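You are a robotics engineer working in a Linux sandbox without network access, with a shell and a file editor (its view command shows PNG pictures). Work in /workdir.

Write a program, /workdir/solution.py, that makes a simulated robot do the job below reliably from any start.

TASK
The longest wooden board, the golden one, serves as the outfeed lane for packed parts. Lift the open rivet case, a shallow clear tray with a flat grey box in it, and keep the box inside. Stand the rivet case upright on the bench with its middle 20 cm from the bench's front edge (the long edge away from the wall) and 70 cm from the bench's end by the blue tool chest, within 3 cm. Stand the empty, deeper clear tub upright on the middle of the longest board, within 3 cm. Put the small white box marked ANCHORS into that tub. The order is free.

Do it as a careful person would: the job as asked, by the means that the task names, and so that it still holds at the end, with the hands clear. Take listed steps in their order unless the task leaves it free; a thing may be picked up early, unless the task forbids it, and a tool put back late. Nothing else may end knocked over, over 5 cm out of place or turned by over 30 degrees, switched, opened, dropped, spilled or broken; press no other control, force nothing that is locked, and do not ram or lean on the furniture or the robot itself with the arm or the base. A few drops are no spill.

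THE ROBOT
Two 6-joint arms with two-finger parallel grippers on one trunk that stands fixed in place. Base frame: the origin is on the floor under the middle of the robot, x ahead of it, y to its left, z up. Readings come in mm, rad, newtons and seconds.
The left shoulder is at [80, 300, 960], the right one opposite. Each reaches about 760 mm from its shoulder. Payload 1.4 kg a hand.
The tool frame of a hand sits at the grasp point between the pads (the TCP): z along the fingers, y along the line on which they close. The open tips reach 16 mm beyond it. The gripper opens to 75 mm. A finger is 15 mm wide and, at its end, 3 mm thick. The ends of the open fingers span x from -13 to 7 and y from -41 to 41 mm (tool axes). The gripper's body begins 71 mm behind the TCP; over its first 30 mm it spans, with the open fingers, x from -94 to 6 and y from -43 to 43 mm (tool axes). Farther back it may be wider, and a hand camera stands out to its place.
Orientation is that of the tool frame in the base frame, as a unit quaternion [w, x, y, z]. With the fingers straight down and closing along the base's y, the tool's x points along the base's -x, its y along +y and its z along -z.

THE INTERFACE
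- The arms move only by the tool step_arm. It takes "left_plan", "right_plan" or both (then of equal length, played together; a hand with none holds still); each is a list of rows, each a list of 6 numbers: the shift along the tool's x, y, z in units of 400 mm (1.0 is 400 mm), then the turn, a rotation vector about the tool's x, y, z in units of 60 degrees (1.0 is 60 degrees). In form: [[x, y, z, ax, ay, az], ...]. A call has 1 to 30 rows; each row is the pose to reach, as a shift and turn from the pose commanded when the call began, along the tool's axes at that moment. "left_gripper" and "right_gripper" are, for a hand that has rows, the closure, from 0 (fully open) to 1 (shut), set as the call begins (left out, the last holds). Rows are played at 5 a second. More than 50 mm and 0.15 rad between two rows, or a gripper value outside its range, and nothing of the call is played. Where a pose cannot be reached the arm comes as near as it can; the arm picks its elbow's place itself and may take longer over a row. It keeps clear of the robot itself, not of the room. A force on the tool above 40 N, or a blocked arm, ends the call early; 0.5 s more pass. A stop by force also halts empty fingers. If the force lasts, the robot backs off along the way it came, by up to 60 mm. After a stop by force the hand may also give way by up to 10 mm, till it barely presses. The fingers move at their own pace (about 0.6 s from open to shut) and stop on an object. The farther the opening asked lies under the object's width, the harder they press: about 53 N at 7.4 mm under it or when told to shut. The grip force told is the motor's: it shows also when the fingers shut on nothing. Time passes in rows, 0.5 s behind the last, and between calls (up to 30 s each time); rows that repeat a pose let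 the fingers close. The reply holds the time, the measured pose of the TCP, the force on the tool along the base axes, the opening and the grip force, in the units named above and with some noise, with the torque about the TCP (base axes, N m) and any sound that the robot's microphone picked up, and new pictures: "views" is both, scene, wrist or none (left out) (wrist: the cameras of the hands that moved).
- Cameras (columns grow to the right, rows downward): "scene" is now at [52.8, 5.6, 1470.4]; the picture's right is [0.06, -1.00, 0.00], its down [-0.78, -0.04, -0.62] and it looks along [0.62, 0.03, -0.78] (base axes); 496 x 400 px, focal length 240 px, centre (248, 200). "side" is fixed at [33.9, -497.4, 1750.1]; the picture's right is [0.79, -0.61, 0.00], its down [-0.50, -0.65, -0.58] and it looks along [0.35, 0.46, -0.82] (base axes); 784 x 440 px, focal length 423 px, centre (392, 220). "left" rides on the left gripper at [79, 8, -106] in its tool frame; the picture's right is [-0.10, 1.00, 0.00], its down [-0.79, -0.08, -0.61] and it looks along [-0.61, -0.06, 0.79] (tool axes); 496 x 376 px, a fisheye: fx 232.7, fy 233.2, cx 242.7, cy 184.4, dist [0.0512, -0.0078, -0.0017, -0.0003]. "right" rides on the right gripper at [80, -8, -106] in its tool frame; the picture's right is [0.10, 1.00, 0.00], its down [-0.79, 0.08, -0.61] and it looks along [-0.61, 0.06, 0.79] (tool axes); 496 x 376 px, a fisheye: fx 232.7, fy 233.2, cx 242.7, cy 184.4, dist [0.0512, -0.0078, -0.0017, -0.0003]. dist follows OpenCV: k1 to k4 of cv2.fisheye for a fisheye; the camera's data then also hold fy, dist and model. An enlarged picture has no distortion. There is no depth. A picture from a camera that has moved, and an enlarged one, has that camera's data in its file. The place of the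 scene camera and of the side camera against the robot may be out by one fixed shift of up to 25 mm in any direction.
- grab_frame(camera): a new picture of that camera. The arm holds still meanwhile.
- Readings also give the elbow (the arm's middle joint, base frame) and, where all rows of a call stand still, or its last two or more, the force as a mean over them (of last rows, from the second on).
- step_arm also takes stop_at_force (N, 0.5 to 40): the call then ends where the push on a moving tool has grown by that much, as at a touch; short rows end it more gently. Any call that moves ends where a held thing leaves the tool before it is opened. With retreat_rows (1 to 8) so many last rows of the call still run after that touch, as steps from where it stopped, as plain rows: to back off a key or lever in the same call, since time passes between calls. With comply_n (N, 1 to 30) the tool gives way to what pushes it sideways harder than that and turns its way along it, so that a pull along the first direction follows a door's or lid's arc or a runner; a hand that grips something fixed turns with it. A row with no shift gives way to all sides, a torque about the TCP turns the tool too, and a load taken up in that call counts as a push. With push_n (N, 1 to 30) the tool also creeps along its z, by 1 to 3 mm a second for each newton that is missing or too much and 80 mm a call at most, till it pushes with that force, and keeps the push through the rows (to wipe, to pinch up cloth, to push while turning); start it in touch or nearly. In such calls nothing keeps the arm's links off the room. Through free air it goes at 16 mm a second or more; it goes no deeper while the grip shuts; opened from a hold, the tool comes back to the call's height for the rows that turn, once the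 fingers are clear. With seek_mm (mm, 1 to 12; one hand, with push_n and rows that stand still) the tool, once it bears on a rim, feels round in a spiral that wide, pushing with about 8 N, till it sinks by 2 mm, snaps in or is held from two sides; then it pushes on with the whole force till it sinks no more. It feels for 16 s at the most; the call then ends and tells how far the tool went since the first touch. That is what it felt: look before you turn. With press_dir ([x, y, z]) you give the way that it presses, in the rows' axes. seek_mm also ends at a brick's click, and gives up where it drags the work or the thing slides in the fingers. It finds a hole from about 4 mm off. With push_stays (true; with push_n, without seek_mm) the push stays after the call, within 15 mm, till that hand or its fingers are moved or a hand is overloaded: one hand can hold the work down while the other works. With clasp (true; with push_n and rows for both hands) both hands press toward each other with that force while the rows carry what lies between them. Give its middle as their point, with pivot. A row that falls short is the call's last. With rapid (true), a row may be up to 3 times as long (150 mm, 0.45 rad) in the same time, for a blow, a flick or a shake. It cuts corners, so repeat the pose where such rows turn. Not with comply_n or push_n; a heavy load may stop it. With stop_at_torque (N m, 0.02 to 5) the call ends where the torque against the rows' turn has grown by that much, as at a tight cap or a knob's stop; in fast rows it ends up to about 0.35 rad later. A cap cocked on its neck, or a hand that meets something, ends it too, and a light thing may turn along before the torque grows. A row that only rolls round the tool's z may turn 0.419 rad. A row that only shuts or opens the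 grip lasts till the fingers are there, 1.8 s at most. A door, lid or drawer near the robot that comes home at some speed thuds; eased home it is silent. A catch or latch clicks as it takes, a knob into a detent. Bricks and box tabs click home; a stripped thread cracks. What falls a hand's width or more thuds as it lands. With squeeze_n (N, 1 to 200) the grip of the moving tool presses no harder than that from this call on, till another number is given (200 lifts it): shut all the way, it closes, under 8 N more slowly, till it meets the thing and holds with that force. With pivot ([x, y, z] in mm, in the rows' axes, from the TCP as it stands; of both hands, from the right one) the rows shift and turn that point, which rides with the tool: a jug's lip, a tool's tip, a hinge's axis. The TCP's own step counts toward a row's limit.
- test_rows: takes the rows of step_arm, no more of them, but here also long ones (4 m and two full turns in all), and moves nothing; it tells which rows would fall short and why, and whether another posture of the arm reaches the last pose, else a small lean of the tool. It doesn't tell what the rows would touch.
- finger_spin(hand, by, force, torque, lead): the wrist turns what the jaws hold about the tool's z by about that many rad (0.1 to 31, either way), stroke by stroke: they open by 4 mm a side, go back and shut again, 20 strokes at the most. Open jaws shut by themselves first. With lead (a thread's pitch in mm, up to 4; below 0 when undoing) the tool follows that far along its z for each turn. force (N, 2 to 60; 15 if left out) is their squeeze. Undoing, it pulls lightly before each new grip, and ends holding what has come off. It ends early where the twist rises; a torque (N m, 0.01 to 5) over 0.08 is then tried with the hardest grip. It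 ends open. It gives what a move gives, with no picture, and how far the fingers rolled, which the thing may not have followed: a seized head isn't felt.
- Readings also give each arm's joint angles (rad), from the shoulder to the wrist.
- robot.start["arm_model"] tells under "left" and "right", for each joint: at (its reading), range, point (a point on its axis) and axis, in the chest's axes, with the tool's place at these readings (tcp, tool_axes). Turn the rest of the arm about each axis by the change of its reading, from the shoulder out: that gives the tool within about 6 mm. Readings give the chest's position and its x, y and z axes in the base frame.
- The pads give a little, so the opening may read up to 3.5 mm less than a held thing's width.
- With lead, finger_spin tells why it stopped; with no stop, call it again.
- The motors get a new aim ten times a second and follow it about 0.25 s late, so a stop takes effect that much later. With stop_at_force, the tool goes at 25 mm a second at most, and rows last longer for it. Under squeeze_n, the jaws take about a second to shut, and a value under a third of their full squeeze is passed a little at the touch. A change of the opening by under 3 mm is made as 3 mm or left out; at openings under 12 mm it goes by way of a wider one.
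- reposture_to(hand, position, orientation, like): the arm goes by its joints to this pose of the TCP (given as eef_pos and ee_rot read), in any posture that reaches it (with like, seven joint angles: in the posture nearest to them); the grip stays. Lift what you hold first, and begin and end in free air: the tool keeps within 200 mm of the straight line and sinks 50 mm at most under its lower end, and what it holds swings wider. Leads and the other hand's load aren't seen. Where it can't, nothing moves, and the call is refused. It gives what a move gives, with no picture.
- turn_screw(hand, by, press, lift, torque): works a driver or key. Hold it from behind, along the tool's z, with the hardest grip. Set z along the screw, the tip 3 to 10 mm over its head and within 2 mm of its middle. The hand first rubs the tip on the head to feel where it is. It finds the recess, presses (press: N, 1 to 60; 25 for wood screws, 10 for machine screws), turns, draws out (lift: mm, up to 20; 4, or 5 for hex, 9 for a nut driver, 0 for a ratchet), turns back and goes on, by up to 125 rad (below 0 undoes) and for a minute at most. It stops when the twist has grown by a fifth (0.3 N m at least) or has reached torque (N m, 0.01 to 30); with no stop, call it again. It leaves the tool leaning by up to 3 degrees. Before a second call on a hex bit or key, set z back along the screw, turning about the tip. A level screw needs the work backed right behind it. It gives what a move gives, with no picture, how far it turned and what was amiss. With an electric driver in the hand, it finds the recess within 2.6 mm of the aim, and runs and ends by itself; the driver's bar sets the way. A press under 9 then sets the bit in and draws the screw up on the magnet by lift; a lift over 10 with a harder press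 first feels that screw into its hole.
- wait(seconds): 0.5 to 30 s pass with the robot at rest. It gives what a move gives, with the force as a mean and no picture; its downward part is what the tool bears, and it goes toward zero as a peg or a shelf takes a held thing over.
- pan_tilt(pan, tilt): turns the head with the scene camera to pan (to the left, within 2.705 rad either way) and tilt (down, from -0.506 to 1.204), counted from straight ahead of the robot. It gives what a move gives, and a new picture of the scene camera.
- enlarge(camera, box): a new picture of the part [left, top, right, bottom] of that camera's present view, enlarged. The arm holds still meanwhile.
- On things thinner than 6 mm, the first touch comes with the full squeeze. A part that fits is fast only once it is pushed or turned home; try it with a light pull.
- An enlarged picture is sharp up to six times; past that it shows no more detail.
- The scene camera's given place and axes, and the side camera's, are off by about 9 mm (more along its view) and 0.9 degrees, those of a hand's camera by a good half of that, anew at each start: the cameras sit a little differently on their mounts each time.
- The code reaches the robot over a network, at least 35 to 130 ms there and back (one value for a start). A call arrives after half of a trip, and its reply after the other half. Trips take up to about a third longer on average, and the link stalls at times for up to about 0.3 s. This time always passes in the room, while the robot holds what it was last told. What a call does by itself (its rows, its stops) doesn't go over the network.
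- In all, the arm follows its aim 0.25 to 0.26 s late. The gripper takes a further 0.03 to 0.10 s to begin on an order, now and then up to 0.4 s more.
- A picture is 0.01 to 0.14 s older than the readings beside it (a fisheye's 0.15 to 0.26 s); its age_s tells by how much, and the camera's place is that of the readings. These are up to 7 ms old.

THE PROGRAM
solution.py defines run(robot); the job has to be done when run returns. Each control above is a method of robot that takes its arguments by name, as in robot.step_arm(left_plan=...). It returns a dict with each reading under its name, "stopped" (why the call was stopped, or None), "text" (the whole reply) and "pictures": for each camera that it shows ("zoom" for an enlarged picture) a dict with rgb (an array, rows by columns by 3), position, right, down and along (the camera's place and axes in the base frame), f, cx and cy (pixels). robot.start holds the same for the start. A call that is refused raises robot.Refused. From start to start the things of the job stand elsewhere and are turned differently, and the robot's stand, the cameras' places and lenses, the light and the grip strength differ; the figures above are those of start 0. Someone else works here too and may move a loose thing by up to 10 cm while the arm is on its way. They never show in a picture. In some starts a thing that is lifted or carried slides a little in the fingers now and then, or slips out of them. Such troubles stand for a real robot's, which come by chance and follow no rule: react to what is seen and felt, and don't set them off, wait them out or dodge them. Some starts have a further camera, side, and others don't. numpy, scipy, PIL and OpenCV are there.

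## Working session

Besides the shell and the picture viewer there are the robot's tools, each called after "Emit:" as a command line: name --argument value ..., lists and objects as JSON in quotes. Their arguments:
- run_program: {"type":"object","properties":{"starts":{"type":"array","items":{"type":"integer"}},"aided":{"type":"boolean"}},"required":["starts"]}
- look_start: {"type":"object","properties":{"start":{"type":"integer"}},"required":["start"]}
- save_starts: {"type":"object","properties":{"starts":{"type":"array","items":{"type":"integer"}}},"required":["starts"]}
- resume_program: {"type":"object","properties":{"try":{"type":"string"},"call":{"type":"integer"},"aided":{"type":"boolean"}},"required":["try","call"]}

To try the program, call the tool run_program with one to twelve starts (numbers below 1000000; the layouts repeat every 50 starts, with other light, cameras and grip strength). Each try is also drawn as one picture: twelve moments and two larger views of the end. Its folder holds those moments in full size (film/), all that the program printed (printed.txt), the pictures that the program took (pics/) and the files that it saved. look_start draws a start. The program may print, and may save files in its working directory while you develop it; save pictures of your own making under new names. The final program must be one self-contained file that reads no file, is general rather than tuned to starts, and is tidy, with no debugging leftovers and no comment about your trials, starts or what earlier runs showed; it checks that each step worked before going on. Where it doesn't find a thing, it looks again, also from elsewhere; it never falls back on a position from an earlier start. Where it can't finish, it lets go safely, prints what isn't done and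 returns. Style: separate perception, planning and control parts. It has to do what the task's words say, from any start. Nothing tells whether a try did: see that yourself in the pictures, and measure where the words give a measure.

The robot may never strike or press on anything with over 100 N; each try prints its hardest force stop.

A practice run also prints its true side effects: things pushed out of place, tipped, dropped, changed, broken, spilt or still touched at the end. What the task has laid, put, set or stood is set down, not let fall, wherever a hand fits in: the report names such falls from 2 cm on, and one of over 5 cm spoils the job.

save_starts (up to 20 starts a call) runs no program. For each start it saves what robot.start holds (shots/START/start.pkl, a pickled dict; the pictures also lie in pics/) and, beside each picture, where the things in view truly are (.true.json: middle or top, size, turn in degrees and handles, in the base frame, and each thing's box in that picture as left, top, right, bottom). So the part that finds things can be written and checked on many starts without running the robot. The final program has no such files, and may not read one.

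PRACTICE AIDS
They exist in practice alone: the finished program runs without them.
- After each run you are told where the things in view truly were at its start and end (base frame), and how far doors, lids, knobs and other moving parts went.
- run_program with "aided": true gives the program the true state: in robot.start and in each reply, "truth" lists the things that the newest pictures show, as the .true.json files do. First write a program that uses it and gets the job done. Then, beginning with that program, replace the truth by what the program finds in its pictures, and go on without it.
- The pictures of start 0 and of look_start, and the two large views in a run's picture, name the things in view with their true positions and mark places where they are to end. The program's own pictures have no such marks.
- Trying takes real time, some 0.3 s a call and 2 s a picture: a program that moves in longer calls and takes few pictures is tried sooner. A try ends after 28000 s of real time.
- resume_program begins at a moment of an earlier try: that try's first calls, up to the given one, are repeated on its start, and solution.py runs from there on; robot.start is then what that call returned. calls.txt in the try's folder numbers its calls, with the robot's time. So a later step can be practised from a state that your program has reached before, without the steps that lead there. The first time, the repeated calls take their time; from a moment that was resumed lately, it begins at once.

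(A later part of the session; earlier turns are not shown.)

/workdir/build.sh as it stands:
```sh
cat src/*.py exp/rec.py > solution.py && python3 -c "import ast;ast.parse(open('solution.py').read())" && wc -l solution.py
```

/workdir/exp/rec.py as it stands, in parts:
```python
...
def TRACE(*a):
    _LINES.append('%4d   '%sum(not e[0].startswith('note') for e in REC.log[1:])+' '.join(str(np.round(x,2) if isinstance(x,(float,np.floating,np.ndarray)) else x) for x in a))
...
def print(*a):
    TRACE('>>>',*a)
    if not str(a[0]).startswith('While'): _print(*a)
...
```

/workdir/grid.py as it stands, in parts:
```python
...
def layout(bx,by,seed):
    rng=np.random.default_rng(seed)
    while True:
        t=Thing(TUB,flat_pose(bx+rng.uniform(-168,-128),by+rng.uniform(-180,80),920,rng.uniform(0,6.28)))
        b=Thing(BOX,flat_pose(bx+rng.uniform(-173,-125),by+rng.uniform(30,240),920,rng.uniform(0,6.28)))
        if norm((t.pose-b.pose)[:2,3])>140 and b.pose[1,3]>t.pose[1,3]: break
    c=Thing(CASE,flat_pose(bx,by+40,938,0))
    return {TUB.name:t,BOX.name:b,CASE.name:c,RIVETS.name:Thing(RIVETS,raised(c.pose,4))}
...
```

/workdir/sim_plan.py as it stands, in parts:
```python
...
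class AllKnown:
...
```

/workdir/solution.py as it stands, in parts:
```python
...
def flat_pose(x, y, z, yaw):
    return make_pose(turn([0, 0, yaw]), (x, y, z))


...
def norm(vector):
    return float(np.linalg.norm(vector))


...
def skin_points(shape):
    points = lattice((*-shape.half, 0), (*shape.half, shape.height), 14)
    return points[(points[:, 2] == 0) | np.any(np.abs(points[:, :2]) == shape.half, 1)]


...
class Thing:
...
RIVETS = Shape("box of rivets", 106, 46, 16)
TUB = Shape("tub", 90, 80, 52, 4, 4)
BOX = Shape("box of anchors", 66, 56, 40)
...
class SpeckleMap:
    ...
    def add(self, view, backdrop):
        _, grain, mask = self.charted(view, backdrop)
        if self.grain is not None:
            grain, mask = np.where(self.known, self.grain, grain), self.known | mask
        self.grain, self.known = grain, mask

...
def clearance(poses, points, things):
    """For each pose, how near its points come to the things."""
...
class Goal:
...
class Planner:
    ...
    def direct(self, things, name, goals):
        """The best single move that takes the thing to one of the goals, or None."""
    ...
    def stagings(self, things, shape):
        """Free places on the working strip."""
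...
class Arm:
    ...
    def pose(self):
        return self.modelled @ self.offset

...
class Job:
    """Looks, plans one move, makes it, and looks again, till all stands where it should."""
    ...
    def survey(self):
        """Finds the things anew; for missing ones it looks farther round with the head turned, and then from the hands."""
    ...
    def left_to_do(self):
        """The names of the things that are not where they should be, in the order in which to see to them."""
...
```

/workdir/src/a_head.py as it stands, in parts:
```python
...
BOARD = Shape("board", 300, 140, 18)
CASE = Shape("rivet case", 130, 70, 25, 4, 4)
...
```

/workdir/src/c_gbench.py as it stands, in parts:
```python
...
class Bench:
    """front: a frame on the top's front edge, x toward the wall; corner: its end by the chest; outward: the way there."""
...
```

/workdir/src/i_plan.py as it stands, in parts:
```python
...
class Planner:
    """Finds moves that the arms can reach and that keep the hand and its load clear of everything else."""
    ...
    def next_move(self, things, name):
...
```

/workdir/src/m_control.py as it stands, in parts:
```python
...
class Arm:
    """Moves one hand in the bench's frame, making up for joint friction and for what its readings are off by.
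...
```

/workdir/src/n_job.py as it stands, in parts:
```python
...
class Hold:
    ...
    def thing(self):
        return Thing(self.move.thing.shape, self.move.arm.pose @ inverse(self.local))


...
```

```bash
cd /workdir && cat src/m_control.py exp/rec.py; cat rep.py
```

```text
# ============================================================================
# Control
# ============================================================================


class Trouble(Exception):
    """A step did not go as planned; the job goes on from a fresh look at the bench."""


class Head:
    """The head camera, with the error of its mount taken out once that is known."""
    TILT = 0.85

    def __init__(self, robot):
        self.robot, self.mount, self.frame = robot, np.eye(4), None

    def view_of(self, picture):
        view = View.of(picture)
        return replace(view, pose=view.pose @ self.mount)

    def look(self, pan):
        self.frame = View.of(self.robot.pan_tilt(pan=pan, tilt=self.TILT)["pictures"]["scene"])
        return replace(self.frame, pose=self.frame.pose @ self.mount)

    def correct(self, correction):
        pose = self.frame.pose @ self.mount
        self.mount = self.mount @ inverse(pose) @ correction @ pose

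    def scan(self, outline, f):
        """A stitched view, of focal length f, of the convex patch round these points."""
        patch = cv2.convexHull(self.frame.project(outline).astype(np.float32))
        size = np.array(self.frame.size, float)
        low, high = np.clip(patch[:, 0].min(0), 0, size), np.clip(patch[:, 0].max(0), 0, size)
        tile = np.rint(size * self.frame.f / f)
        counts = np.maximum(np.ceil((high - low - 3) / (tile - 3)), 1).astype(int)
        starts = [np.linspace(a, b - span, n) if n > 1 else [(a + b - span) / 2]
                  for a, b, span, n in zip(low, high, tile, counts)]
        tiles = []
        for corner in itertools.product(*starts):
            corner = np.rint(np.clip(corner, 0, size - tile))
            square = (corner + tile * [[0, 0], [1, 0], [1, 1], [0, 1]]).astype(np.float32)
            if cv2.intersectConvexConvex(patch, square)[0] > 0.03 * min(tile.prod(), cv2.contourArea(patch)):
                box = [int(v) for v in (*corner, *(corner + tile))]
                tiles.append(self.view_of(self.robot.enlarge(camera="scene", box=box)["pictures"]["zoom"]))
        return stitch(tiles)


class Arm:
    """Moves one hand in the bench's frame, making up for joint friction and for what its readings are off by.

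    The hand truly is at stand @ forward(readings + zero) @ offset; all three are learnt from sightings."""
    SLACK = np.radians([0.23, 0.6, 0.46, 0.3, 0.29, 0.32])
    SHOULDER_LIFT = np.array([0, -0.22, 0, 0, 0, 0])
    DOUBT = np.r_[20, 20, 20, np.radians([0.3, 0.3, 0.3, 1, 0.5, 0.6, 2, 1.5, 2])]
    SCATTER = np.r_[1, 1, 1, np.radians([0.25] * 3)]

    def __init__(self, robot, side):
        self.robot, self.side = robot, side
        self.kinematics = Kinematics(robot.start, side)
        self.reply = robot.start
        self.command = self.measured
        self.sag = np.zeros(6)
        self.stand, self.zero, self.offset = np.eye(4), np.zeros(6), np.eye(4)
        self.sightings, self.mount = [], None

    @property
    def measured(self):
        w, x, y, z = self.reply[self.side + "_ee_rot"]
        return make_pose(Rotation.from_quat([x, y, z, w]).as_matrix(), self.reply[self.side + "_eef_pos"])

    @property
    def modelled(self):
        return self.stand @ self.kinematics.forward(self.angles + self.zero)

    @property
    def pose(self):
        return self.modelled @ self.offset

    @property
    def opening(self):
        return self.reply[self.side + "_grip_width"]

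    @property
    def squeezes(self):
        """Whether the fingers press on something between them."""
        return self.opening > 0.6 and self.reply[self.side + "_grasp_force"] > 10

    @property
    def angles(self):
        return self.kinematics.solve([self.measured])[0][0]

    def solve(self, poses):
        return self.kinematics.solve(inverse(self.stand) @ np.asarray(poses) @ inverse(self.offset), self.zero)

    def anchor(self, true_pose):
        offset = inverse(self.modelled) @ true_pose
        self.offset = make_pose(turn(turn_vector(offset)), offset[:3, 3])

    def learn(self, true_pose):
        """Takes in where the hand truly is now."""
        self.sightings = self.sightings[-24:] + [(self.angles, true_pose)]
        pivot = make_pose(None, true_pose[:3, 3])

        def unpack(values):
            return nudged(pivot, (values * self.DOUBT)[:6]) @ inverse(pivot), (values * self.DOUBT)[6:]

        def misses(values):
            stand, zero = unpack(values)
            return np.concatenate([values] + [difference(pose, stand @ self.kinematics.forward(angles + zero)) / self.SCATTER
                                              for angles, pose in self.sightings])

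        self.stand, self.zero = unpack(least_squares(misses, np.zeros(12), max_nfev=4).x)
        self.anchor(true_pose)

    def picture(self, box):
        """An enlarged picture of the hand camera, posed in the tool frame."""
        view = View.of(self.robot.enlarge(camera=self.side, box=box)["pictures"]["zoom"])
        return replace(view, pose=inverse(self.measured) @ view.pose if self.mount is None else self.mount)

    def play(self, commands, **options):
        """Sends commanded poses as rows."""
        rows = []
        for before, command in zip([self.command] + commands, commands):
            rows += straight(before, command, 45, 0.14)
        for first in range(0, len(rows), 30):
            part = rows[first:first + 30]
            steps = [inverse(self.command) @ command for command in part]
            plan = [[*(step[:3, 3] / 400).tolist(), *(turn_vector(step) / np.radians(60)).tolist()] for step in steps]
            try:
                self.reply = self.robot.step_arm(**{self.side + "_plan": plan}, **options)
            except self.robot.Refused as refusal:
                raise Trouble(f"the {self.side} arm refused a move: {refusal}") from None
            self.command = part[-1]
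            if self.reply["stopped"] or "out of reach" in self.reply["text"]:
                self.command = self.measured
                raise Trouble((self.reply["stopped"] or f"out of the {self.side} arm's reach").split(";")[0])

    def follow_angles(self, path, free=True, **options):
        """Plays joint positions, each joint led by its slack; after a free move the sag is estimated anew."""
        now = self.angles
        senses, commands = np.zeros(6), []
        for k, angles in enumerate(path):
            ahead = path[min(k + 3, len(path) - 1)] - (path[k - 1] if k else now)
            senses = np.where(np.abs(ahead) > np.radians(0.05), np.sign(ahead), senses)
            commands.append(self.kinematics.forward(angles + self.sag + senses * self.SLACK))
        self.play(commands + commands[-1:] * 2, **options)
        if free:
            self.sag += 0.25 * np.clip(path[-1] - self.angles, -2 * self.SLACK, 2 * self.SLACK)

    def follow(self, poses, free=True):
        path, room = self.solve(poses)
        if room.min() < -0.03:
            raise Trouble(f"the {self.side} arm cannot reach along its way")
        self.follow_angles(path, free)

    def glide(self, *targets, step=12, free=True):
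        """Goes straight from target to target, by this many mm a row."""
        self.follow([pose for start, end in zip((self.pose, *targets), targets) for pose in straight(start, end, step)], free)

    def miss(self, target):
        """How far the hand is from a target: along the fingers' heading, across them, and above it."""
        across, error = target[:3, 1], self.pose[:3, 3] - target[:3, 3]
        return np.array([error @ np.cross(across, [0, 0, 1]), error @ across, error[2]])

    def settle(self, target, within):
        for _ in range(8):
            if np.all(np.abs(self.miss(target)) <= within):
                break
            self.glide(target, step=4)

    def lower(self, target):
        """Goes down gently, the last of the way in small steps; tells how far above the target the hand has stopped."""
        for aim in (3, 0, -2):
            self.glide(raised(target, aim), step=5, free=False)
            if not 2.5 < self.miss(target)[2] < 12:
                break
        TRACE('lower', aim, self.miss(target))
        return self.miss(target)[2]

    def lift(self, height):
        target = raised(self.pose, height)
        self.glide(target, step=6)
        self.settle(target, (8, 8, 5))

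    def swing(self, *stops, **options):
        """Goes by the joints from stop to stop."""
        path = []
        for start, end in zip((self.angles, *stops), stops):
            count = int(np.ceil(np.abs(end - start).max() / 0.06)) + 1
            path += [start + share * (end - start) for share in (1 - np.cos(np.pi * np.arange(1, count + 1) / count)) / 2]
        self.follow_angles(path, **options)

    def closure(self, opening):
        return {self.side + "_gripper": float(np.clip(1 - opening / FULL_OPENING, 0, 1))}

    def grip(self, opening):
        self.play([self.command] * 5, **self.closure(opening))

    def come_to(self, target, opening):
        """From the side, and last from above."""
        angles = self.solve([target])[0][0]
        self.swing(angles + self.SHOULDER_LIFT, angles, **self.closure(opening))

    def stow(self, *by_way_of):
        """Out to the side, where the head camera has the bench in full view."""
        sign = 1 if self.side == "left" else -1
        rest = hand_pose(self.kinematics.base * [1, 1, 0] + [100, sign * 250, 1080], sign * 1.2, 0.44)
        self.swing(*by_way_of, self.kinematics.solve([rest])[0][0])

    def withdraw(self):
        """Up and away; higher up, if something stops the arm."""
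        try:
            self.stow(self.angles + self.SHOULDER_LIFT)
        except Trouble:
            self.stow(self.angles + 1.5 * self.SHOULDER_LIFT)

    def rise(self):
        """From the starting pose to above the bench's level, leaning the hand as far as that takes."""
        for tilt in (0.3, 0.45, 0.6):
            target = hand_pose([*self.pose[:2, 3] - [20, 0], 1060], 0, tilt)
            if self.solve(straight(self.pose, target, 20))[1].min() > 0:
                break
        self.glide(target, step=25)


import pickle as _pickle, traceback as _tb
class _Rec:
    def __init__(s, robot):
        s._r=robot; s.start=robot.start; s.Refused=robot.Refused; s.log=[('start',{},robot.start)]
    def __getattr__(s, name):
        f=getattr(s._r,name)
        def call(**kw):
            r=f(**kw); s.log.append((name,kw,r)); return r
        return call
_LINES=[]
def NOTE(tag, **kw): REC.log.append(('note:'+tag,kw,{}))
def TRACE(*a):
    _LINES.append('%4d   '%sum(not e[0].startswith('note') for e in REC.log[1:])+' '.join(str(np.round(x,2) if isinstance(x,(float,np.floating,np.ndarray)) else x) for x in a))
def SAY(m):
    h=m.thing.pose@m.grasp.local
    TRACE('>>> %s %s t%.0f w%.0f c%.1f %s'%(m.thing.shape.name[:3],m.arm.side[0],np.degrees(np.arccos(-h[2,2])),m.grasp.width,m.cost,np.round(m.goal[:2,3]).tolist()))
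    NOTE('move',name=m.thing.shape.name,side=m.arm.side,pose=m.thing.pose,local=m.grasp.local,goal=m.goal,path=m.path)
_print=print
def print(*a):
    TRACE('>>>',*a)
    if not str(a[0]).startswith('While'): _print(*a)
_run=run
def run(robot):
    global REC
    np.set_printoptions(suppress=True,linewidth=200)
    REC=_Rec(robot)
    try: _run(REC)
    except Exception:
        print(_tb.format_exc()[-900:])
    finally:
        _pickle.dump(REC.log,open('log.pkl','wb'));open('trace.txt','w').write('\n'.join(_LINES)+'\n')
from rp import *
import glob,os
NM={CASE.name:'rivet case',TUB.name:'wall anchor tub',BOX.name:'box of anchors',RIVETS.name:'box of rivets','board':'oak sign board'}
def tv(t): return np.r_[t['centre'],t['yaw'],t['tilt']]
def report(run):
    out=[];last={};cur=None;holding=False;slide=0;rot=0;lines=open(f'runs/{run}/trace.txt').read().split('\n');ev=[]
    for l in lines:
        if '>>>' in l: ev.append((int(l[:4]),0,l[11:].replace('While moving the ','!').replace('rivet case','case').replace('box of anchors','box')[:70]))
        if ' released ' in l: ev.append((int(l[:4]),1,'drop'+l.split()[-1]))
        if 'in hand False' in l: ev.append((int(l[:4]),1,'unseen'))
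        if ' sight ' in l and float(l.split()[2])<0.75: ev.append((int(l[:4]),1,'sight'+l.split()[2]))
    b0=None
    for st in walk(run):
        if st.tag=='note:move': cur=st.e[1]['name'];holding=False
        if st.tag=='note:grip': holding=True
        if st.tag=='note:released': holding=False
        if st.tag=='note:inhand' and st.e[1]['pose'] is not None:
            d=difference(st.e[1]['pose'],st.e[1]['prior'])
            if norm(d[:3])>4.5 or norm(d[3:])>0.08: ev.append((st.n,1,'slid%.0f/%.0f°'%(norm(d[:3]),np.degrees(norm(d[3:])))))
        if st.tag=='note:survey':
            for k,n in NM.items():
                if n in st.truth and k!='board' and k!=RIVETS.name:
                    if k not in st.things: ev.append((st.n,-1,'MISSING '+k[:3]))
                    elif st.truth[n]['tilt']>3: ev.append((st.n,-1,'TILT %s %d'%(k[:3],st.truth[n]['tilt'])))
        if not st.tag.startswith('note'):
            for k,n in NM.items():
                if n not in st.truth or k==RIVETS.name: continue
                v=tv(st.truth[n])
                if n in last and not (k==cur and (holding or last.get('h'))) and norm(v[:2]-last[n][:2])>4: ev.append((st.n,1,'MOVED %s %.0f'%(k[:3],norm(v[:2]-last[n][:2]))))
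                last[n]=v
            last['h']=holding
            if b0 is None and 'oak sign board' in st.truth: b0=np.array(st.truth['oak sign board']['centre'])
    T=st.truth
    if T:
        c,t,b,bo=(np.array(T[n]['centre']) for n in ('rivet case','wall anchor tub','box of anchors','oak sign board'))
        fin='case %.0f tub %.0f box %.0f/%.0f'%(norm((c-b0-[-5,240,0])[:2]),norm((t-bo)[:2]),norm((b-t)[:2]),(b-t)[2])
    else: fin=''
    import re
    print(run,fin,'|',' '.join(('\n   ' if k==0 and e[0]!='!' and False else '')+(f'[{n}]' if k else '| ')+re.sub(r' \[.*\]','',e) for n,k,e in sorted(ev,key=lambda x:x[:2])))
for a in sys.argv[1:]:
    for d in sorted(glob.glob(f'runs/{a}*'),key=lambda d:(d[:8],int(d.split('start')[1]))): report(os.path.basename(d))
```

```bash
cd /workdir && cp -r src old/src4 && bash build.sh && cat ed.py
```

```text
1883 solution.py
def sub(f,a,b,n=1):
    f='/workdir/src/'+f;s=open(f).read(); assert s.count(a)>=1,(f,a); assert n==0 or s.count(a)==1,('many',f,a); open(f,'w').write(s.replace(a,b))
```

Emit:
run_program --starts '[0,2,3,5,7,10,12,14,15,17]' --aided true

```text
start 0: the program ran to its end; ended at 243 s after 143 calls; force stops 0; side effects: none; picture: runs/013_start0/film.png
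truly, at the start (base frame, mm): rivet case middle [540.0, 10.0, 950.0], turned -90.0 degrees; bench wing top top [820.0, 280.0, 920.0], turned -90.0 degrees; wall anchor tub middle [406.0, -133.0, 946.0], turned -94.0 degrees; oak sign board middle [540.0, -30.0, 929.0], turned -90.0 degrees; box of anchors middle [391.0, 193.0, 940.0], turned -55.0 degrees; box of rivets middle [540.0, 10.0, 950.0], turned -90.0 degrees; walnut blank middle [690.0, 245.0, 929.0], turned -84.0 degrees; sanding block middle [685.0, 405.0, 935.0], turned -18.0 degrees; sponge middle [675.0, 515.0, 936.0]
truly, at the end (base frame, mm): rivet case middle [537.0, 214.0, 932.0], turned -110.0 degrees; bench wing top top [820.0, 280.0, 920.0], turned -90.0 degrees; wall anchor tub middle [542.0, -31.0, 964.0], turned -40.0 degrees; oak sign board middle [540.0, -30.0, 929.0], turned -90.0 degrees; box of anchors middle [542.0, -31.0, 962.0], turned -40.0 degrees
All is in place.

start 2: the program ran to its end; ended at 361 s after 210 calls; force stops 0; side effects: none; picture: runs/013_start2/film.png
truly, at the start (base frame, mm): rivet case middle [590.0, -90.0, 950.0], turned -90.0 degrees; bench wing top top [870.0, 180.0, 920.0], turned -90.0 degrees; wall anchor tub middle [440.0, -117.0, 946.0], turned -14.0 degrees; oak sign board middle [590.0, -130.0, 929.0], turned -90.0 degrees; box of anchors middle [451.0, 80.0, 940.0], turned -24.0 degrees; box of rivets middle [590.0, -90.0, 950.0], turned -90.0 degrees; sanding block middle [735.0, 305.0, 935.0], turned -18.0 degrees; sponge middle [725.0, 415.0, 936.0]
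truly, at the end (base frame, mm): rivet case middle [582.0, 113.0, 932.0], turned -131.0 degrees; bench wing top top [870.0, 180.0, 920.0], turned -90.0 degrees; wall anchor tub middle [592.0, -129.0, 964.0], turned -50.0 degrees; oak sign board middle [590.0, -130.0, 929.0], turned -90.0 degrees; box of anchors middle [590.0, -130.0, 962.0], turned -50.0 degrees
All is in place.

start 3: the program ran to its end; ended at 360 s after 213 calls; force stops 0; side effects: none; picture: runs/013_start3/film.png
truly, at the start (base frame, mm): rivet case middle [640.0, -90.0, 950.0], turned -90.0 degrees; bench wing top top [920.0, 180.0, 920.0], turned -90.0 degrees; wall anchor tub middle [500.0, -128.0, 946.0], turned 122.0 degrees; oak sign board middle [640.0, -130.0, 929.0], turned -90.0 degrees; box of anchors middle [489.0, 0.0, 940.0], turned -141.0 degrees; box of rivets middle [640.0, -90.0, 950.0], turned -90.0 degrees
truly, at the end (base frame, mm): rivet case middle [634.0, 107.0, 932.0], turned -90.0 degrees; bench wing top top [920.0, 180.0, 920.0], turned -90.0 degrees; wall anchor tub middle [642.0, -128.0, 964.0], turned -170.0 degrees; oak sign board middle [640.0, -130.0, 929.0], turned -90.0 degrees; box of anchors middle [642.0, -128.0, 962.0], turned -171.0 degrees
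All is in place.

start 5: the program ran to its end; ended at 444 s after 252 calls; force stops 0; side effects: none; picture: runs/013_start5/film.png
truly, at the start (base frame, mm): rivet case middle [690.0, -40.0, 950.0], turned -90.0 degrees; bench wing top top [970.0, 230.0, 920.0], turned -90.0 degrees; wall anchor tub middle [540.0, -106.0, 946.0], turned 124.0 degrees; oak sign board middle [690.0, -80.0, 929.0], turned -90.0 degrees; box of anchors middle [546.0, 53.0, 940.0], turned -160.0 degrees; box of rivets middle [690.0, -40.0, 950.0], turned -90.0 degrees; sanding block middle [835.0, 355.0, 935.0], turned -18.0 degrees
truly, at the end (base frame, mm): rivet case middle [678.0, 161.0, 932.0], turned -100.0 degrees; bench wing top top [970.0, 230.0, 920.0], turned -90.0 degrees; wall anchor tub middle [682.0, -81.0, 964.0], turned -171.0 degrees; oak sign board middle [690.0, -80.0, 929.0], turned -90.0 degrees; box of anchors middle [681.0, -82.0, 962.0], turned -170.0 degrees
All is in place.

start 7: the program ran to its end; ended at 300 s after 178 calls; force stops 0; side effects: none; picture: runs/013_start7/film.png
truly, at the start (base frame, mm): rivet case middle [590.0, -40.0, 950.0], turned -90.0 degrees; bench wing top top [870.0, 230.0, 920.0], turned -90.0 degrees; wall anchor tub middle [429.0, -138.0, 946.0], turned -151.0 degrees; oak sign board middle [590.0, -80.0, 929.0], turned -90.0 degrees; box of anchors middle [423.0, 44.0, 940.0], turned 126.0 degrees; box of rivets middle [590.0, -40.0, 950.0], turned -90.0 degrees; sanding block middle [735.0, 355.0, 935.0], turned -18.0 degrees; walnut blank middle [740.0, 195.0, 929.0], turned -84.0 degrees
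truly, at the end (base frame, mm): rivet case middle [585.0, 163.0, 932.0], turned -90.0 degrees; bench wing top top [870.0, 230.0, 920.0], turned -90.0 degrees; wall anchor tub middle [595.0, -78.0, 964.0], turned 158.0 degrees; oak sign board middle [590.0, -80.0, 929.0], turned -90.0 degrees; box of anchors middle [594.0, -77.0, 962.0], turned 158.0 degrees
All is in place.

start 10: the program ran to its end; ended at 303 s after 166 calls; force stops 0; side effects: none; picture: runs/013_start10/film.png
truly, at the start (base frame, mm): rivet case middle [590.0, -40.0, 950.0], turned -90.0 degrees; bench wing top top [870.0, 230.0, 920.0], turned -90.0 degrees; wall anchor tub middle [460.0, -85.0, 946.0], turned -90.0 degrees; oak sign board middle [590.0, -80.0, 929.0], turned -90.0 degrees; box of anchors middle [435.0, 132.0, 940.0], turned 98.0 degrees; box of rivets middle [590.0, -40.0, 950.0], turned -90.0 degrees; sanding block middle [735.0, 355.0, 935.0], turned -18.0 degrees; walnut blank middle [740.0, 195.0, 929.0], turned -84.0 degrees
truly, at the end (base frame, mm): rivet case middle [582.0, 168.0, 932.0], turned -101.0 degrees; bench wing top top [870.0, 230.0, 920.0], turned -90.0 degrees; wall anchor tub middle [594.0, -79.0, 964.0], turned -81.0 degrees; oak sign board middle [590.0, -80.0, 929.0], turned -90.0 degrees; box of anchors middle [591.0, -80.0, 962.0], turned 98.0 degrees
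All is in place.

start 12: the program ran to its end; ended at 359 s after 214 calls; force stops 0; side effects: none; picture: runs/013_start12/film.png
truly, at the start (base frame, mm): rivet case middle [640.0, -90.0, 950.0], turned -90.0 degrees; bench wing top top [920.0, 180.0, 920.0], turned -90.0 degrees; wall anchor tub middle [484.0, -214.0, 946.0], turned -24.0 degrees; oak sign board middle [640.0, -130.0, 929.0], turned -90.0 degrees; box of anchors middle [496.0, 102.0, 940.0], turned 174.0 degrees; box of rivets middle [640.0, -90.0, 950.0], turned -90.0 degrees
truly, at the end (base frame, mm): rivet case middle [636.0, 109.0, 932.0], turned -110.0 degrees; bench wing top top [920.0, 180.0, 920.0], turned -90.0 degrees; wall anchor tub middle [641.0, -130.0, 964.0], turned 1.0 degrees; oak sign board middle [640.0, -130.0, 929.0], turned -90.0 degrees; box of anchors middle [638.0, -130.0, 962.0], turned -179.0 degrees
All is in place.

start 14: the program ran to its end; ended at 240 s after 141 calls; force stops 0; side effects: none; picture: runs/013_start14/film.png
truly, at the start (base frame, mm): rivet case middle [590.0, -40.0, 950.0], turned -90.0 degrees; bench wing top top [870.0, 230.0, 920.0], turned -90.0 degrees; wall anchor tub middle [429.0, -215.0, 946.0], turned -5.0 degrees; oak sign board middle [590.0, -80.0, 929.0], turned -90.0 degrees; box of anchors middle [459.0, 79.0, 940.0], turned -152.0 degrees; sanding block middle [735.0, 355.0, 935.0], turned -18.0 degrees; walnut blank middle [740.0, 195.0, 929.0], turned -84.0 degrees; box of rivets middle [590.0, -40.0, 950.0], turned -90.0 degrees; sponge middle [725.0, 465.0, 936.0]
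truly, at the end (base frame, mm): rivet case middle [585.0, 165.0, 932.0], turned -91.0 degrees; bench wing top top [870.0, 230.0, 920.0], turned -90.0 degrees; wall anchor tub middle [593.0, -80.0, 964.0], turned -1.0 degrees; oak sign board middle [590.0, -80.0, 929.0], turned -90.0 degrees; box of anchors middle [590.0, -80.0, 962.0], turned 178.0 degrees
All is in place.

start 15: the program ran to its end; ended at 249 s after 146 calls; force stops 0; side effects: none; picture: runs/013_start15/film.png
truly, at the start (base frame, mm): rivet case middle [590.0, -140.0, 950.0], turned -90.0 degrees; bench wing top top [870.0, 130.0, 920.0], turned -90.0 degrees; wall anchor tub middle [446.0, -227.0, 946.0], turned -155.0 degrees; oak sign board middle [590.0, -180.0, 929.0], turned -90.0 degrees; box of anchors middle [421.0, 24.0, 940.0], turned 81.0 degrees; box of rivets middle [590.0, -140.0, 950.0], turned -90.0 degrees; sponge middle [725.0, 365.0, 936.0]; sanding block middle [735.0, 255.0, 935.0], turned -18.0 degrees; rubber stamp middle [700.0, 475.0, 959.0], turned -78.0 degrees
truly, at the end (base frame, mm): rivet case middle [578.0, 66.0, 932.0], turned -50.0 degrees; bench wing top top [870.0, 130.0, 920.0], turned -90.0 degrees; wall anchor tub middle [594.0, -179.0, 964.0], turned -162.0 degrees; oak sign board middle [590.0, -180.0, 929.0], turned -90.0 degrees; box of anchors middle [590.0, -180.0, 962.0], turned 18.0 degrees
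All is in place.

start 17: the program ran to its end; ended at 235 s after 138 calls; force stops 0; side effects: none; picture: runs/013_start17/film.png
truly, at the start (base frame, mm): rivet case middle [590.0, -140.0, 950.0], turned -90.0 degrees; bench wing top top [870.0, 130.0, 920.0], turned -90.0 degrees; wall anchor tub middle [437.0, -243.0, 946.0], turned 96.0 degrees; oak sign board middle [590.0, -180.0, 929.0], turned -90.0 degrees; box of anchors middle [437.0, 9.0, 940.0], turned -99.0 degrees; box of rivets middle [590.0, -140.0, 950.0], turned -90.0 degrees; sponge middle [725.0, 365.0, 936.0]; rubber stamp middle [700.0, 475.0, 959.0], turned -78.0 degrees; sanding block middle [735.0, 255.0, 935.0], turned -18.0 degrees
truly, at the end (base frame, mm): rivet case middle [579.0, 66.0, 932.0], turned -40.0 degrees; bench wing top top [870.0, 130.0, 920.0], turned -90.0 degrees; wall anchor tub middle [592.0, -178.0, 964.0], turned 79.0 degrees; oak sign board middle [590.0, -180.0, 929.0], turned -90.0 degrees; box of anchors middle [592.0, -179.0, 962.0], turned -101.0 degrees
All is in place.
```

```bash
cd /workdir && OMP_NUM_THREADS=1 python3 rep.py 013; cat exp/e_tilt.py exp/e_rim.py
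```

```text
013_start0 case 4 tub 2 box 0/-2 | | riv l t45 w70 c1.3 | tub r t42 w4 c2.8 [81]slid6/1° | box r t51 w66 c2.3 [130]drop14.74 | All is in place.
013_start2 case 4 tub 2 box 2/-2 | | tub r t27 w4 c16.6 | riv r t51 w70 c12.3 | riv l t48 w70 c8.3 | tub r t45 w4 c3.0 | box r t51 w66 c3.1 [197]drop9.65 | All is in place.
013_start3 case 3 tub 3 box 0/-2 | | tub r t27 w4 c11.2 | riv r t51 w70 c7.3 [78]unseen [81]unseen | riv l t45 w70 c1.6 | tub r t51 w4 c3.3 | box r t57 w56 c2.2 [199]drop15.42 | All is in place.
013_start5 case 7 tub 8 box 1/-2 | | box r t48 w56 c26.8 | !box: stopped in row 8 (right hand): the held thing left the tool. | riv r t57 w70 c23.5 [62]slid17/1° [68]unseen [71]unseen [74]unseen [77]unseen | riv l t48 w70 c6.1 [107]slid12/1° | tub r t39 w4 c10.6 [126]MOVED tub 70 | !tub: the tub has been moved. | tub r t51 w4 c11.1 | tub r t60 w4 c6.3 | box r t66 w56 c3.5 [238]drop12.23 | All is in place.
013_start7 case 3 tub 5 box 1/-2 | | riv l t54 w70 c7.3 [40]unseen [43]unseen [46]unseen | riv l t36 w70 c0.7 | tub r t51 w4 c4.0 | box l t66 w56 c4.2 [165]drop19.84 | All is in place.
013_start10 case 9 tub 4 box 3/-2 | | tub r t24 w4 c12.5 | riv l t51 w70 c9.0 [75]unseen [78]unseen | tub r t48 w4 c3.3 | box r t54 w66 c2.3 [153]drop13.9 | All is in place.
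013_start12 case 1 tub 1 box 3/-2 | | box r t63 w56 c18.6 | riv r t51 w70 c6.0 | riv l t45 w70 c1.4 | tub r t54 w4 c3.2 | box r t60 w56 c2.3 [201]drop13.62 | All is in place.
013_start14 case 5 tub 3 box 3/-2 | | riv l t48 w70 c6.1 [44]unseen | tub r t48 w4 c2.7 | box r t57 w56 c2.2 [128]drop9.02 | All is in place.
013_start15 case 9 tub 4 box 4/-2 | | riv r t45 w70 c4.8 | tub r t42 w4 c1.9 | box r t48 w56 c1.9 [132]drop8.89 | All is in place.
013_start17 case 8 tub 3 box 1/-2 | | riv r t45 w70 c4.4 | tub r t39 w4 c2.6 | box r t48 w66 c2.0 [125]drop13.42 | All is in place.

def _straddle(job, name, rng):
    th=job.things[name];b=job.bench.board.pose;goals=[]
    for _ in range(400):
        out=rng.uniform(4,26);ax=rng.integers(2);sg=rng.choice([-1,1])
        p=rng.uniform(-1,1,2)*BOARD.half;p[ax]=sg*(BOARD.half[ax]+out)
        w=apply(b,[*p,BOARD.height])
        if job.bench.depth(w)>job.bench.strip-60: continue
        pose=flat_pose(*w,rng.uniform(0,6.28))
        others=[o for k,o in job.things.items() if not o.overlaps(th)]
        if clearance(pose,skin_points(th.shape),[Thing(replace(o.shape,wall=0),o.pose) for o in others])>25: goals.append(Goal(pose,rng.uniform(0,6)))
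    return job.planner.direct(job.things,name,goals[:40])
def _drop(job,name,rng):
    move=_straddle(job,name,rng)
    if move is None: print('While no move',name);return
    SAY(move)
    try:
        hold=job.take(move);job.carry(hold)
    except Trouble as t: print('While',t)
    job.let_go(move.arm,move.grasp)
    job.survey()
_next=Job.next_move
_done=set()
def _next_move(self):
    left=self.left_to_do()
    rng=np.random.default_rng(int(abs(self.bench.board.pose[1,3]*10))+len(_done))
    if left and left[0] not in _done and left[0] in self.things and left[0]!=RIVETS.name:
        _done.add(left[0]);_drop(self,left[0],rng)
    return _next(self)
Job.next_move=_next_move

_carry=Job.carry
_state={'n':0}
def _carry2(self,hold):
    m=hold.move
    if m.thing.shape.name==BOX.name and TUB.name not in self.left_to_do() and _state['n']<1 and norm((m.goal-self.things[TUB.name].pose)[:2,3])<5:
        _state['n']+=1
        d=np.random.default_rng(int(abs(self.bench.board.pose[1,3]*10))).uniform(12,55)
        path=[p for p in m.path if norm((p-m.goal)[:2,3])>d]
        a,b=path[-1],m.path[len(path)];da,db=(norm((p-m.goal)[:2,3]) for p in (a,b))
        m.path=path+[nudged(a,difference(b,a)*(da-d)/(da-db))]
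        _carry(self,hold)
        m.arm.grip(75);m.arm.grip(0)
        TRACE('>>> rimdrop %.0f'%d)
        raise Trouble('dropped')
    _carry(self,hold)
Job.carry=_carry2
```

View /workdir/runs/013_start5/film.png

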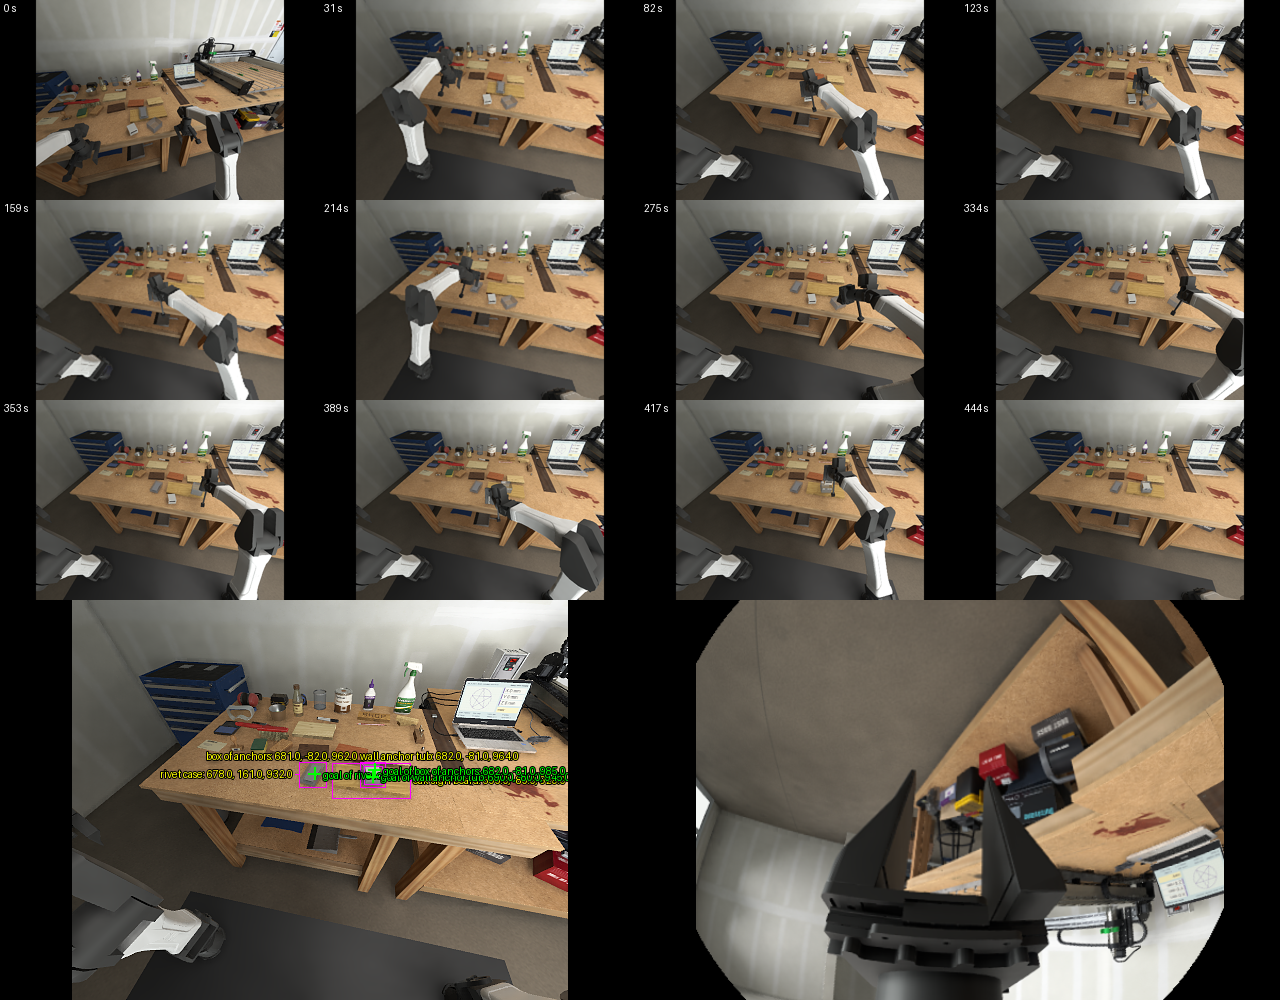

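```bash
cd /workdir && cat > exp/e_rare.py <<'EOF'

_take_in=Job.take_in
_st={'hide':None,'done':set()}
def _take_in2(self,view):
    _take_in(self,view)
    if _st['hide'] and view.pose[2,3]>1350:
        self.things.pop(_st['hide'],None)
    TRACE('>>> take_in z%.0f %d'%(view.pose[2,3],len(self.things))) if _st['hide'] else None
    return len(self.things)==4
Job.take_in=_take_in2
_next=Job.next_move
def _aside(job,name):
    th=job.things[name]
    places=[p for p in job.planner.stagings(job.things,th.shape) if p[2,3]<job.bench.z+1 and clearance(p,skin_points(th.shape),[Thing(replace(o.shape,wall=0),o.pose) for o in job.things.values()])>25]
    return job.planner.direct(job.things,name,[Goal(p@flat_pose(0,0,0,y),norm((p-th.pose)[:3,3])/100) for p in places for y in (0,np.pi)])
def _next_move(self):
    left=self.left_to_do()
    if left and left[0] in (TUB.name,BOX.name) and 'hide'+left[0] not in _st['done']:
        _st['done'].add('hide'+left[0]);_st['hide']=left[0];self.survey();_st['hide']=None
        if len(self.things)<4:
            TRACE('>>> NOT FOUND');self.survey()
    if not left:
        for name in (TUB.name,RIVETS.name):
            if name not in _st['done']:
                _st['done'].add(name)
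                m=_aside(self,name)
                TRACE('>>> aside',name[:6],m is not None)
                if m: return m
    return _next(self)
Job.next_move=_next_move
EOF
cat src/*.py exp/e_rare.py exp/rec.py > solution.py
```

```text
(no output)
```

Emit:
run_program --starts '[0,4,6,15]' --aided true

```text
start 0: the program ran to its end; ended at 546 s after 339 calls; force stops 0; side effects: none; picture: runs/014_start0/film.png
truly, at the start (base frame, mm): rivet case middle [540.0, 10.0, 950.0], turned -90.0 degrees; bench wing top top [820.0, 280.0, 920.0], turned -90.0 degrees; wall anchor tub middle [406.0, -133.0, 946.0], turned -94.0 degrees; oak sign board middle [540.0, -30.0, 929.0], turned -90.0 degrees; box of anchors middle [391.0, 193.0, 940.0], turned -55.0 degrees; box of rivets middle [540.0, 10.0, 950.0], turned -90.0 degrees; walnut blank middle [690.0, 245.0, 929.0], turned -84.0 degrees; sanding block middle [685.0, 405.0, 935.0], turned -18.0 degrees; sponge middle [675.0, 515.0, 936.0]
truly, at the end (base frame, mm): rivet case middle [535.0, 212.0, 932.0], turned -121.0 degrees; bench wing top top [820.0, 280.0, 920.0], turned -90.0 degrees; wall anchor tub middle [543.0, -30.0, 964.0], turned 29.0 degrees; oak sign board middle [540.0, -30.0, 929.0], turned -90.0 degrees; box of anchors middle [544.0, -30.0, 962.0], turned 29.0 degrees
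All is in place.

start 4: the program ran to its end; ended at 565 s after 351 calls; force stops 0; side effects: none; picture: runs/014_start4/film.png
truly, at the start (base frame, mm): rivet case middle [590.0, -90.0, 950.0], turned -90.0 degrees; bench wing top top [870.0, 180.0, 920.0], turned -90.0 degrees; wall anchor tub middle [448.0, -137.0, 946.0], turned -107.0 degrees; oak sign board middle [590.0, -130.0, 929.0], turned -90.0 degrees; box of anchors middle [437.0, 29.0, 940.0], turned -12.0 degrees; box of rivets middle [590.0, -90.0, 950.0], turned -90.0 degrees; sanding block middle [735.0, 305.0, 935.0], turned -18.0 degrees; sponge middle [725.0, 415.0, 936.0]
truly, at the end (base frame, mm): rivet case middle [585.0, 110.0, 932.0], turned -80.0 degrees; bench wing top top [870.0, 180.0, 920.0], turned -90.0 degrees; wall anchor tub middle [589.0, -130.0, 964.0], turned 180.0 degrees; oak sign board middle [590.0, -130.0, 929.0], turned -90.0 degrees; box of anchors middle [590.0, -130.0, 962.0], turned 0.0 degrees
All is in place.

start 6: the program ran to its end; ended at 478 s after 301 calls; force stops 0; side effects: none; picture: runs/014_start6/film.png
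truly, at the start (base frame, mm): rivet case middle [590.0, -140.0, 950.0], turned -90.0 degrees; bench wing top top [870.0, 130.0, 920.0], turned -90.0 degrees; wall anchor tub middle [436.0, -324.0, 946.0], turned -8.0 degrees; oak sign board middle [590.0, -180.0, 929.0], turned -90.0 degrees; box of anchors middle [452.0, -11.0, 940.0], turned -81.0 degrees; sponge middle [725.0, 365.0, 936.0]; rubber stamp middle [700.0, 475.0, 959.0], turned -78.0 degrees; sanding block middle [735.0, 255.0, 935.0], turned -18.0 degrees
truly, at the end (base frame, mm): rivet case middle [585.0, 62.0, 932.0], turned -40.0 degrees; bench wing top top [870.0, 130.0, 920.0], turned -90.0 degrees; wall anchor tub middle [592.0, -179.0, 964.0], turned -1.0 degrees; oak sign board middle [590.0, -180.0, 929.0], turned -90.0 degrees; box of anchors middle [593.0, -180.0, 962.0], turned 179.0 degrees
All is in place.

start 15: the program ran to its end; ended at 464 s after 299 calls; force stops 0; side effects: none; picture: runs/014_start15/film.png
truly, at the start (base frame, mm): rivet case middle [590.0, -140.0, 950.0], turned -90.0 degrees; bench wing top top [870.0, 130.0, 920.0], turned -90.0 degrees; wall anchor tub middle [446.0, -227.0, 946.0], turned -155.0 degrees; oak sign board middle [590.0, -180.0, 929.0], turned -90.0 degrees; box of anchors middle [421.0, 24.0, 940.0], turned 81.0 degrees; box of rivets middle [590.0, -140.0, 950.0], turned -90.0 degrees; sponge middle [725.0, 365.0, 936.0]; sanding block middle [735.0, 255.0, 935.0], turned -18.0 degrees; rubber stamp middle [700.0, 475.0, 959.0], turned -78.0 degrees
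truly, at the end (base frame, mm): rivet case middle [578.0, 63.0, 932.0], turned -50.0 degrees; bench wing top top [870.0, 130.0, 920.0], turned -90.0 degrees; wall anchor tub middle [593.0, -180.0, 964.0], turned -172.0 degrees; oak sign board middle [590.0, -180.0, 929.0], turned -90.0 degrees; box of anchors middle [590.0, -181.0, 962.0], turned 8.0 degrees
All is in place.
```

```bash
cd /workdir && OMP_NUM_THREADS=1 python3 rep.py 014
```

```text
014_start0 case 2 tub 3 box 1/-2 | | riv l t45 w70 c1.4 | take_in z1476 3 | take_in z1476 3 | take_in z1476 3 | take_in z1114 3 | take_in z1113 3 | take_in z1113 3 | take_in z1114 3 | take_in z1114 3 | take_in z1109 4 | tub r t42 w4 c2.7 | take_in z1476 3 | take_in z1476 3 | take_in z1476 3 | take_in z1116 4 | box r t48 w66 c2.1 | !box: stopped in row 6 (right hand): the held thing left the tool. | box r t60 w66 c3.0 | !box: stopped in row 6 (right hand): the held thing left the tool. | box r t48 w66 c3.1 [253]drop14.32 | aside tub True | tub r t42 w4 c5.6 [278]MOVED box 4 [284]MOVED box 43 [285]slid16/2° [287]MOVED box 92 [290]MOVED box 4 | tub r t45 w4 c4.2 [319]MOVED box 47 [322]MOVED box 87 | aside box of False | All is in place.
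014_start4 case 0 tub 1 box 1/-2 | | box r t45 w56 c13.2 | !box: stopped in row 7 (right hand): the held thing left the tool. | riv r t39 w70 c9.7 | riv l t42 w70 c1.2 | take_in z1476 3 | take_in z1476 3 | take_in z1476 3 | take_in z1113 3 | take_in z1112 3 | take_in z1112 3 | take_in z1112 3 | take_in z1113 3 | take_in z1111 3 | take_in z1112 3 | take_in z1099 3 | take_in z1107 4 | tub r t42 w4 c2.4 | take_in z1476 3 | take_in z1476 3 | take_in z1476 3 | take_in z1113 4 | box r t57 w56 c2.4 [263]drop14.42 | aside tub True | tub r t51 w4 c5.7 [288]MOVED box 4 [297]MOVED box 59 [300]MOVED box 84 | tub r t45 w4 c4.0 [328]MOVED box 7 [332]MOVED box 54 [335]MOVED box 86 | aside box of False | All is in place.
014_start6 case 2 tub 2 box 1/-2 | | riv r t45 w70 c4.2 | take_in z1476 3 | take_in z1476 3 | take_in z1476 3 | take_in z1102 3 | take_in z1103 3 | take_in z1101 3 | take_in z1086 3 | take_in z1103 3 | take_in z1103 3 | take_in z1102 3 | take_in z1091 3 | take_in z1102 4 | tub r t42 w4 c2.0 | take_in z1476 3 | take_in z1476 3 | take_in z1476 3 | take_in z1103 4 | box r t51 w56 c2.8 [215]drop11.4 | aside tub True | tub r t48 w4 c5.4 [243]MOVED box 4 [247]MOVED box 54 [250]MOVED box 85 | tub r t42 w4 c4.0 [278]MOVED box 6 [282]MOVED box 50 [285]MOVED box 86 | aside box of False | All is in place.
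014_start15 case 8 tub 3 box 3/-2 | | riv r t45 w70 c4.6 [52]slid12/0° | take_in z1476 3 | take_in z1476 3 | take_in z1476 3 | take_in z1115 3 | take_in z1115 3 | take_in z1115 3 | take_in z1104 4 | tub r t42 w4 c1.9 | take_in z1476 3 | take_in z1476 3 | take_in z1476 3 | take_in z1116 4 | box r t48 w56 c1.9 [210]drop4.65 | aside tub True | tub r t42 w4 c5.7 [244]MOVED box 52 [247]MOVED box 89 | tub r t45 w4 c4.2 [275]MOVED box 5 [279]MOVED box 51 [282]MOVED box 88 [286]MOVED box 4 | aside box of False | All is in place.
```

```bash
cd /workdir && cat sim_plan.py grid.py dev.py | head -120
```

```text
import dev,lg,sys,glob,pickle,time,json
dev.load_src(globals())
np.set_printoptions(precision=0,suppress=True,linewidth=250)
class R: pass
class AllKnown:
    def __init__(s,b): s.b=b
    def share_known(s,p): 
        d=s.b.depth(p); y=p[...,1]-s.b.board.pose[1,3]
        return ((d>4)&(d<290)&(y>-330)&(y<480)).mean(-1)
NM={CASE:'rivet case',TUB:'wall anchor tub',BOX:'box of anchors'}
def tpose(t,sh): return flat_pose(*(np.array(t['centre'])-[0,0,sh.height/2]),np.radians(t['yaw']+(90 if sh is CASE else 0)))
def world(k):
    r=R();r.start=pickle.load(open(f'shots/{k}/start.pkl','rb'))
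    tr={}
    for f in glob.glob(f'shots/{k}/**/*.true.json',recursive=True):
        j=json.load(open(f));j=j if isinstance(j,list) else j.get('things',j)
        for t in j: tr[t['name']]=t
    bx,by,_=tr['oak sign board']['centre']
    things={sh.name:Thing(sh,tpose(tr[n],sh)) for sh,n in NM.items()}
    things[RIVETS.name]=Thing(RIVETS,raised(things[CASE.name].pose,4))
    return r,bx,by,things
def simulate(r,bx,by,things,tag):
    B=Bench(flat_pose(bx-205,by,920,0),np.array([bx-205,by+940,920.]),np.array([0,1.,0]),Thing(BOARD,flat_pose(bx,by,920,np.pi/2)))
    arms=[Arm(r,s) for s in ('left','right')]
    P=Planner(arms,B,AllKnown(B))
    out=[];t0=time.time()
    for it in range(8):
        c,t,b=(things[s.name] for s in (CASE,TUB,BOX))
        if norm(c.pose[:3,3]-B.spot(200,700))>22: name=CASE.name
        elif norm(t.pose[:2,3]-B.board.pose[:2,3])>22: name=TUB.name
        elif not b.overlaps(t): name=BOX.name
        else: break
        m=P.next_move(things,name)
        if m is None: out.append('STUCK '+name);break
        h=m.thing.pose@m.grasp.local;tilt=np.degrees(np.arccos(-h[2,2]))
        out.append('%s %s t%.0f w%.0f c%.1f %s'%(m.thing.shape.name[:3],m.arm.side[0],tilt,m.grasp.width,m.cost,np.r_[m.goal[:2,3]-[bx,by]]))
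        things=P.after(things,m.thing.shape.name,m.goal)
    print(tag,(round(bx),round(by)),' | '.join(out),'%.0fs'%(time.time()-t0),flush=True)
if __name__=='__main__':
    for k in map(int,sys.argv[1:]): simulate(*world(k),k)
from sim_plan import *
r=world(0)[0]
def layout(bx,by,seed):
    rng=np.random.default_rng(seed)
    while True:
        t=Thing(TUB,flat_pose(bx+rng.uniform(-168,-128),by+rng.uniform(-180,80),920,rng.uniform(0,6.28)))
        b=Thing(BOX,flat_pose(bx+rng.uniform(-173,-125),by+rng.uniform(30,240),920,rng.uniform(0,6.28)))
        if norm((t.pose-b.pose)[:2,3])>140 and b.pose[1,3]>t.pose[1,3]: break
    c=Thing(CASE,flat_pose(bx,by+40,938,0))
    return {TUB.name:t,BOX.name:b,CASE.name:c,RIVETS.name:Thing(RIVETS,raised(c.pose,4))}
if __name__=='__main__':
  for a in sys.argv[2:]:
    bx,by=map(int,a.split(','))
    for seed in range(int(sys.argv[1])): simulate(r,bx,by,layout(bx,by,seed+bx-by),seed)
import glob,os,sys
import numpy as np
def load_src(g):
    g['VERBOSE']=True
    def TRACE(*a):
        if g['VERBOSE']: print('     .',*[np.round(x,2) if isinstance(x,(float,np.floating,np.ndarray)) else x for x in a])
    g['TRACE']=TRACE
    for f in sorted(glob.glob('/workdir/src/*.py')):
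        exec(compile(open(f).read(),f,'exec'),g)
```

```bash
cd /workdir && cat > t34.py <<'EOF'
from grid import *
for bx,by in ((540,-30),(590,-130),(640,-130)):
    things=layout(bx,by,1)
    B=Bench(flat_pose(bx-205,by,920,0),np.array([bx-205,by+940,920.]),np.array([0,1.,0]),Thing(BOARD,flat_pose(bx,by,920,np.pi/2)))
    arms=[Arm(r,s) for s in ('left','right')]
    P=Planner(arms,B,AllKnown(B))
    for yaw in (0.0,0.7,1.5):
        things[CASE.name]=Thing(CASE,flat_pose(bx-110,by+330,920,yaw))
        things[RIVETS.name]=Thing(RIVETS,flat_pose(bx-5,by+80,938,yaw+0.3))
        t0=time.time();m=P.next_move(things,RIVETS.name)
        print(bx,by,yaw,m and (m.thing.shape.name,m.arm.side,round(m.cost,1),m.grasp.width,m.grasp.opening),round(time.time()-t0,1))
EOF
OMP_NUM_THREADS=1 python3 t34.py
```

```text
540 -30 0.0 ('box of rivets', 'left', np.float64(1.7), np.float64(46.0), np.float64(66.0)) 0.3
540 -30 0.7 ('box of rivets', 'right', np.float64(26.7), np.float64(46.0), np.float64(66.0)) 1.9
540 -30 1.5 None 6.5
590 -130 0.0 ('box of rivets', 'right', np.float64(11.4), np.float64(46.0), np.float64(66.0)) 1.0
590 -130 0.7 None 0.6
590 -130 1.5 None 0.4
640 -130 0.0 None 0.6
640 -130 0.7 None 0.5
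640 -130 1.5 None 0.3
```

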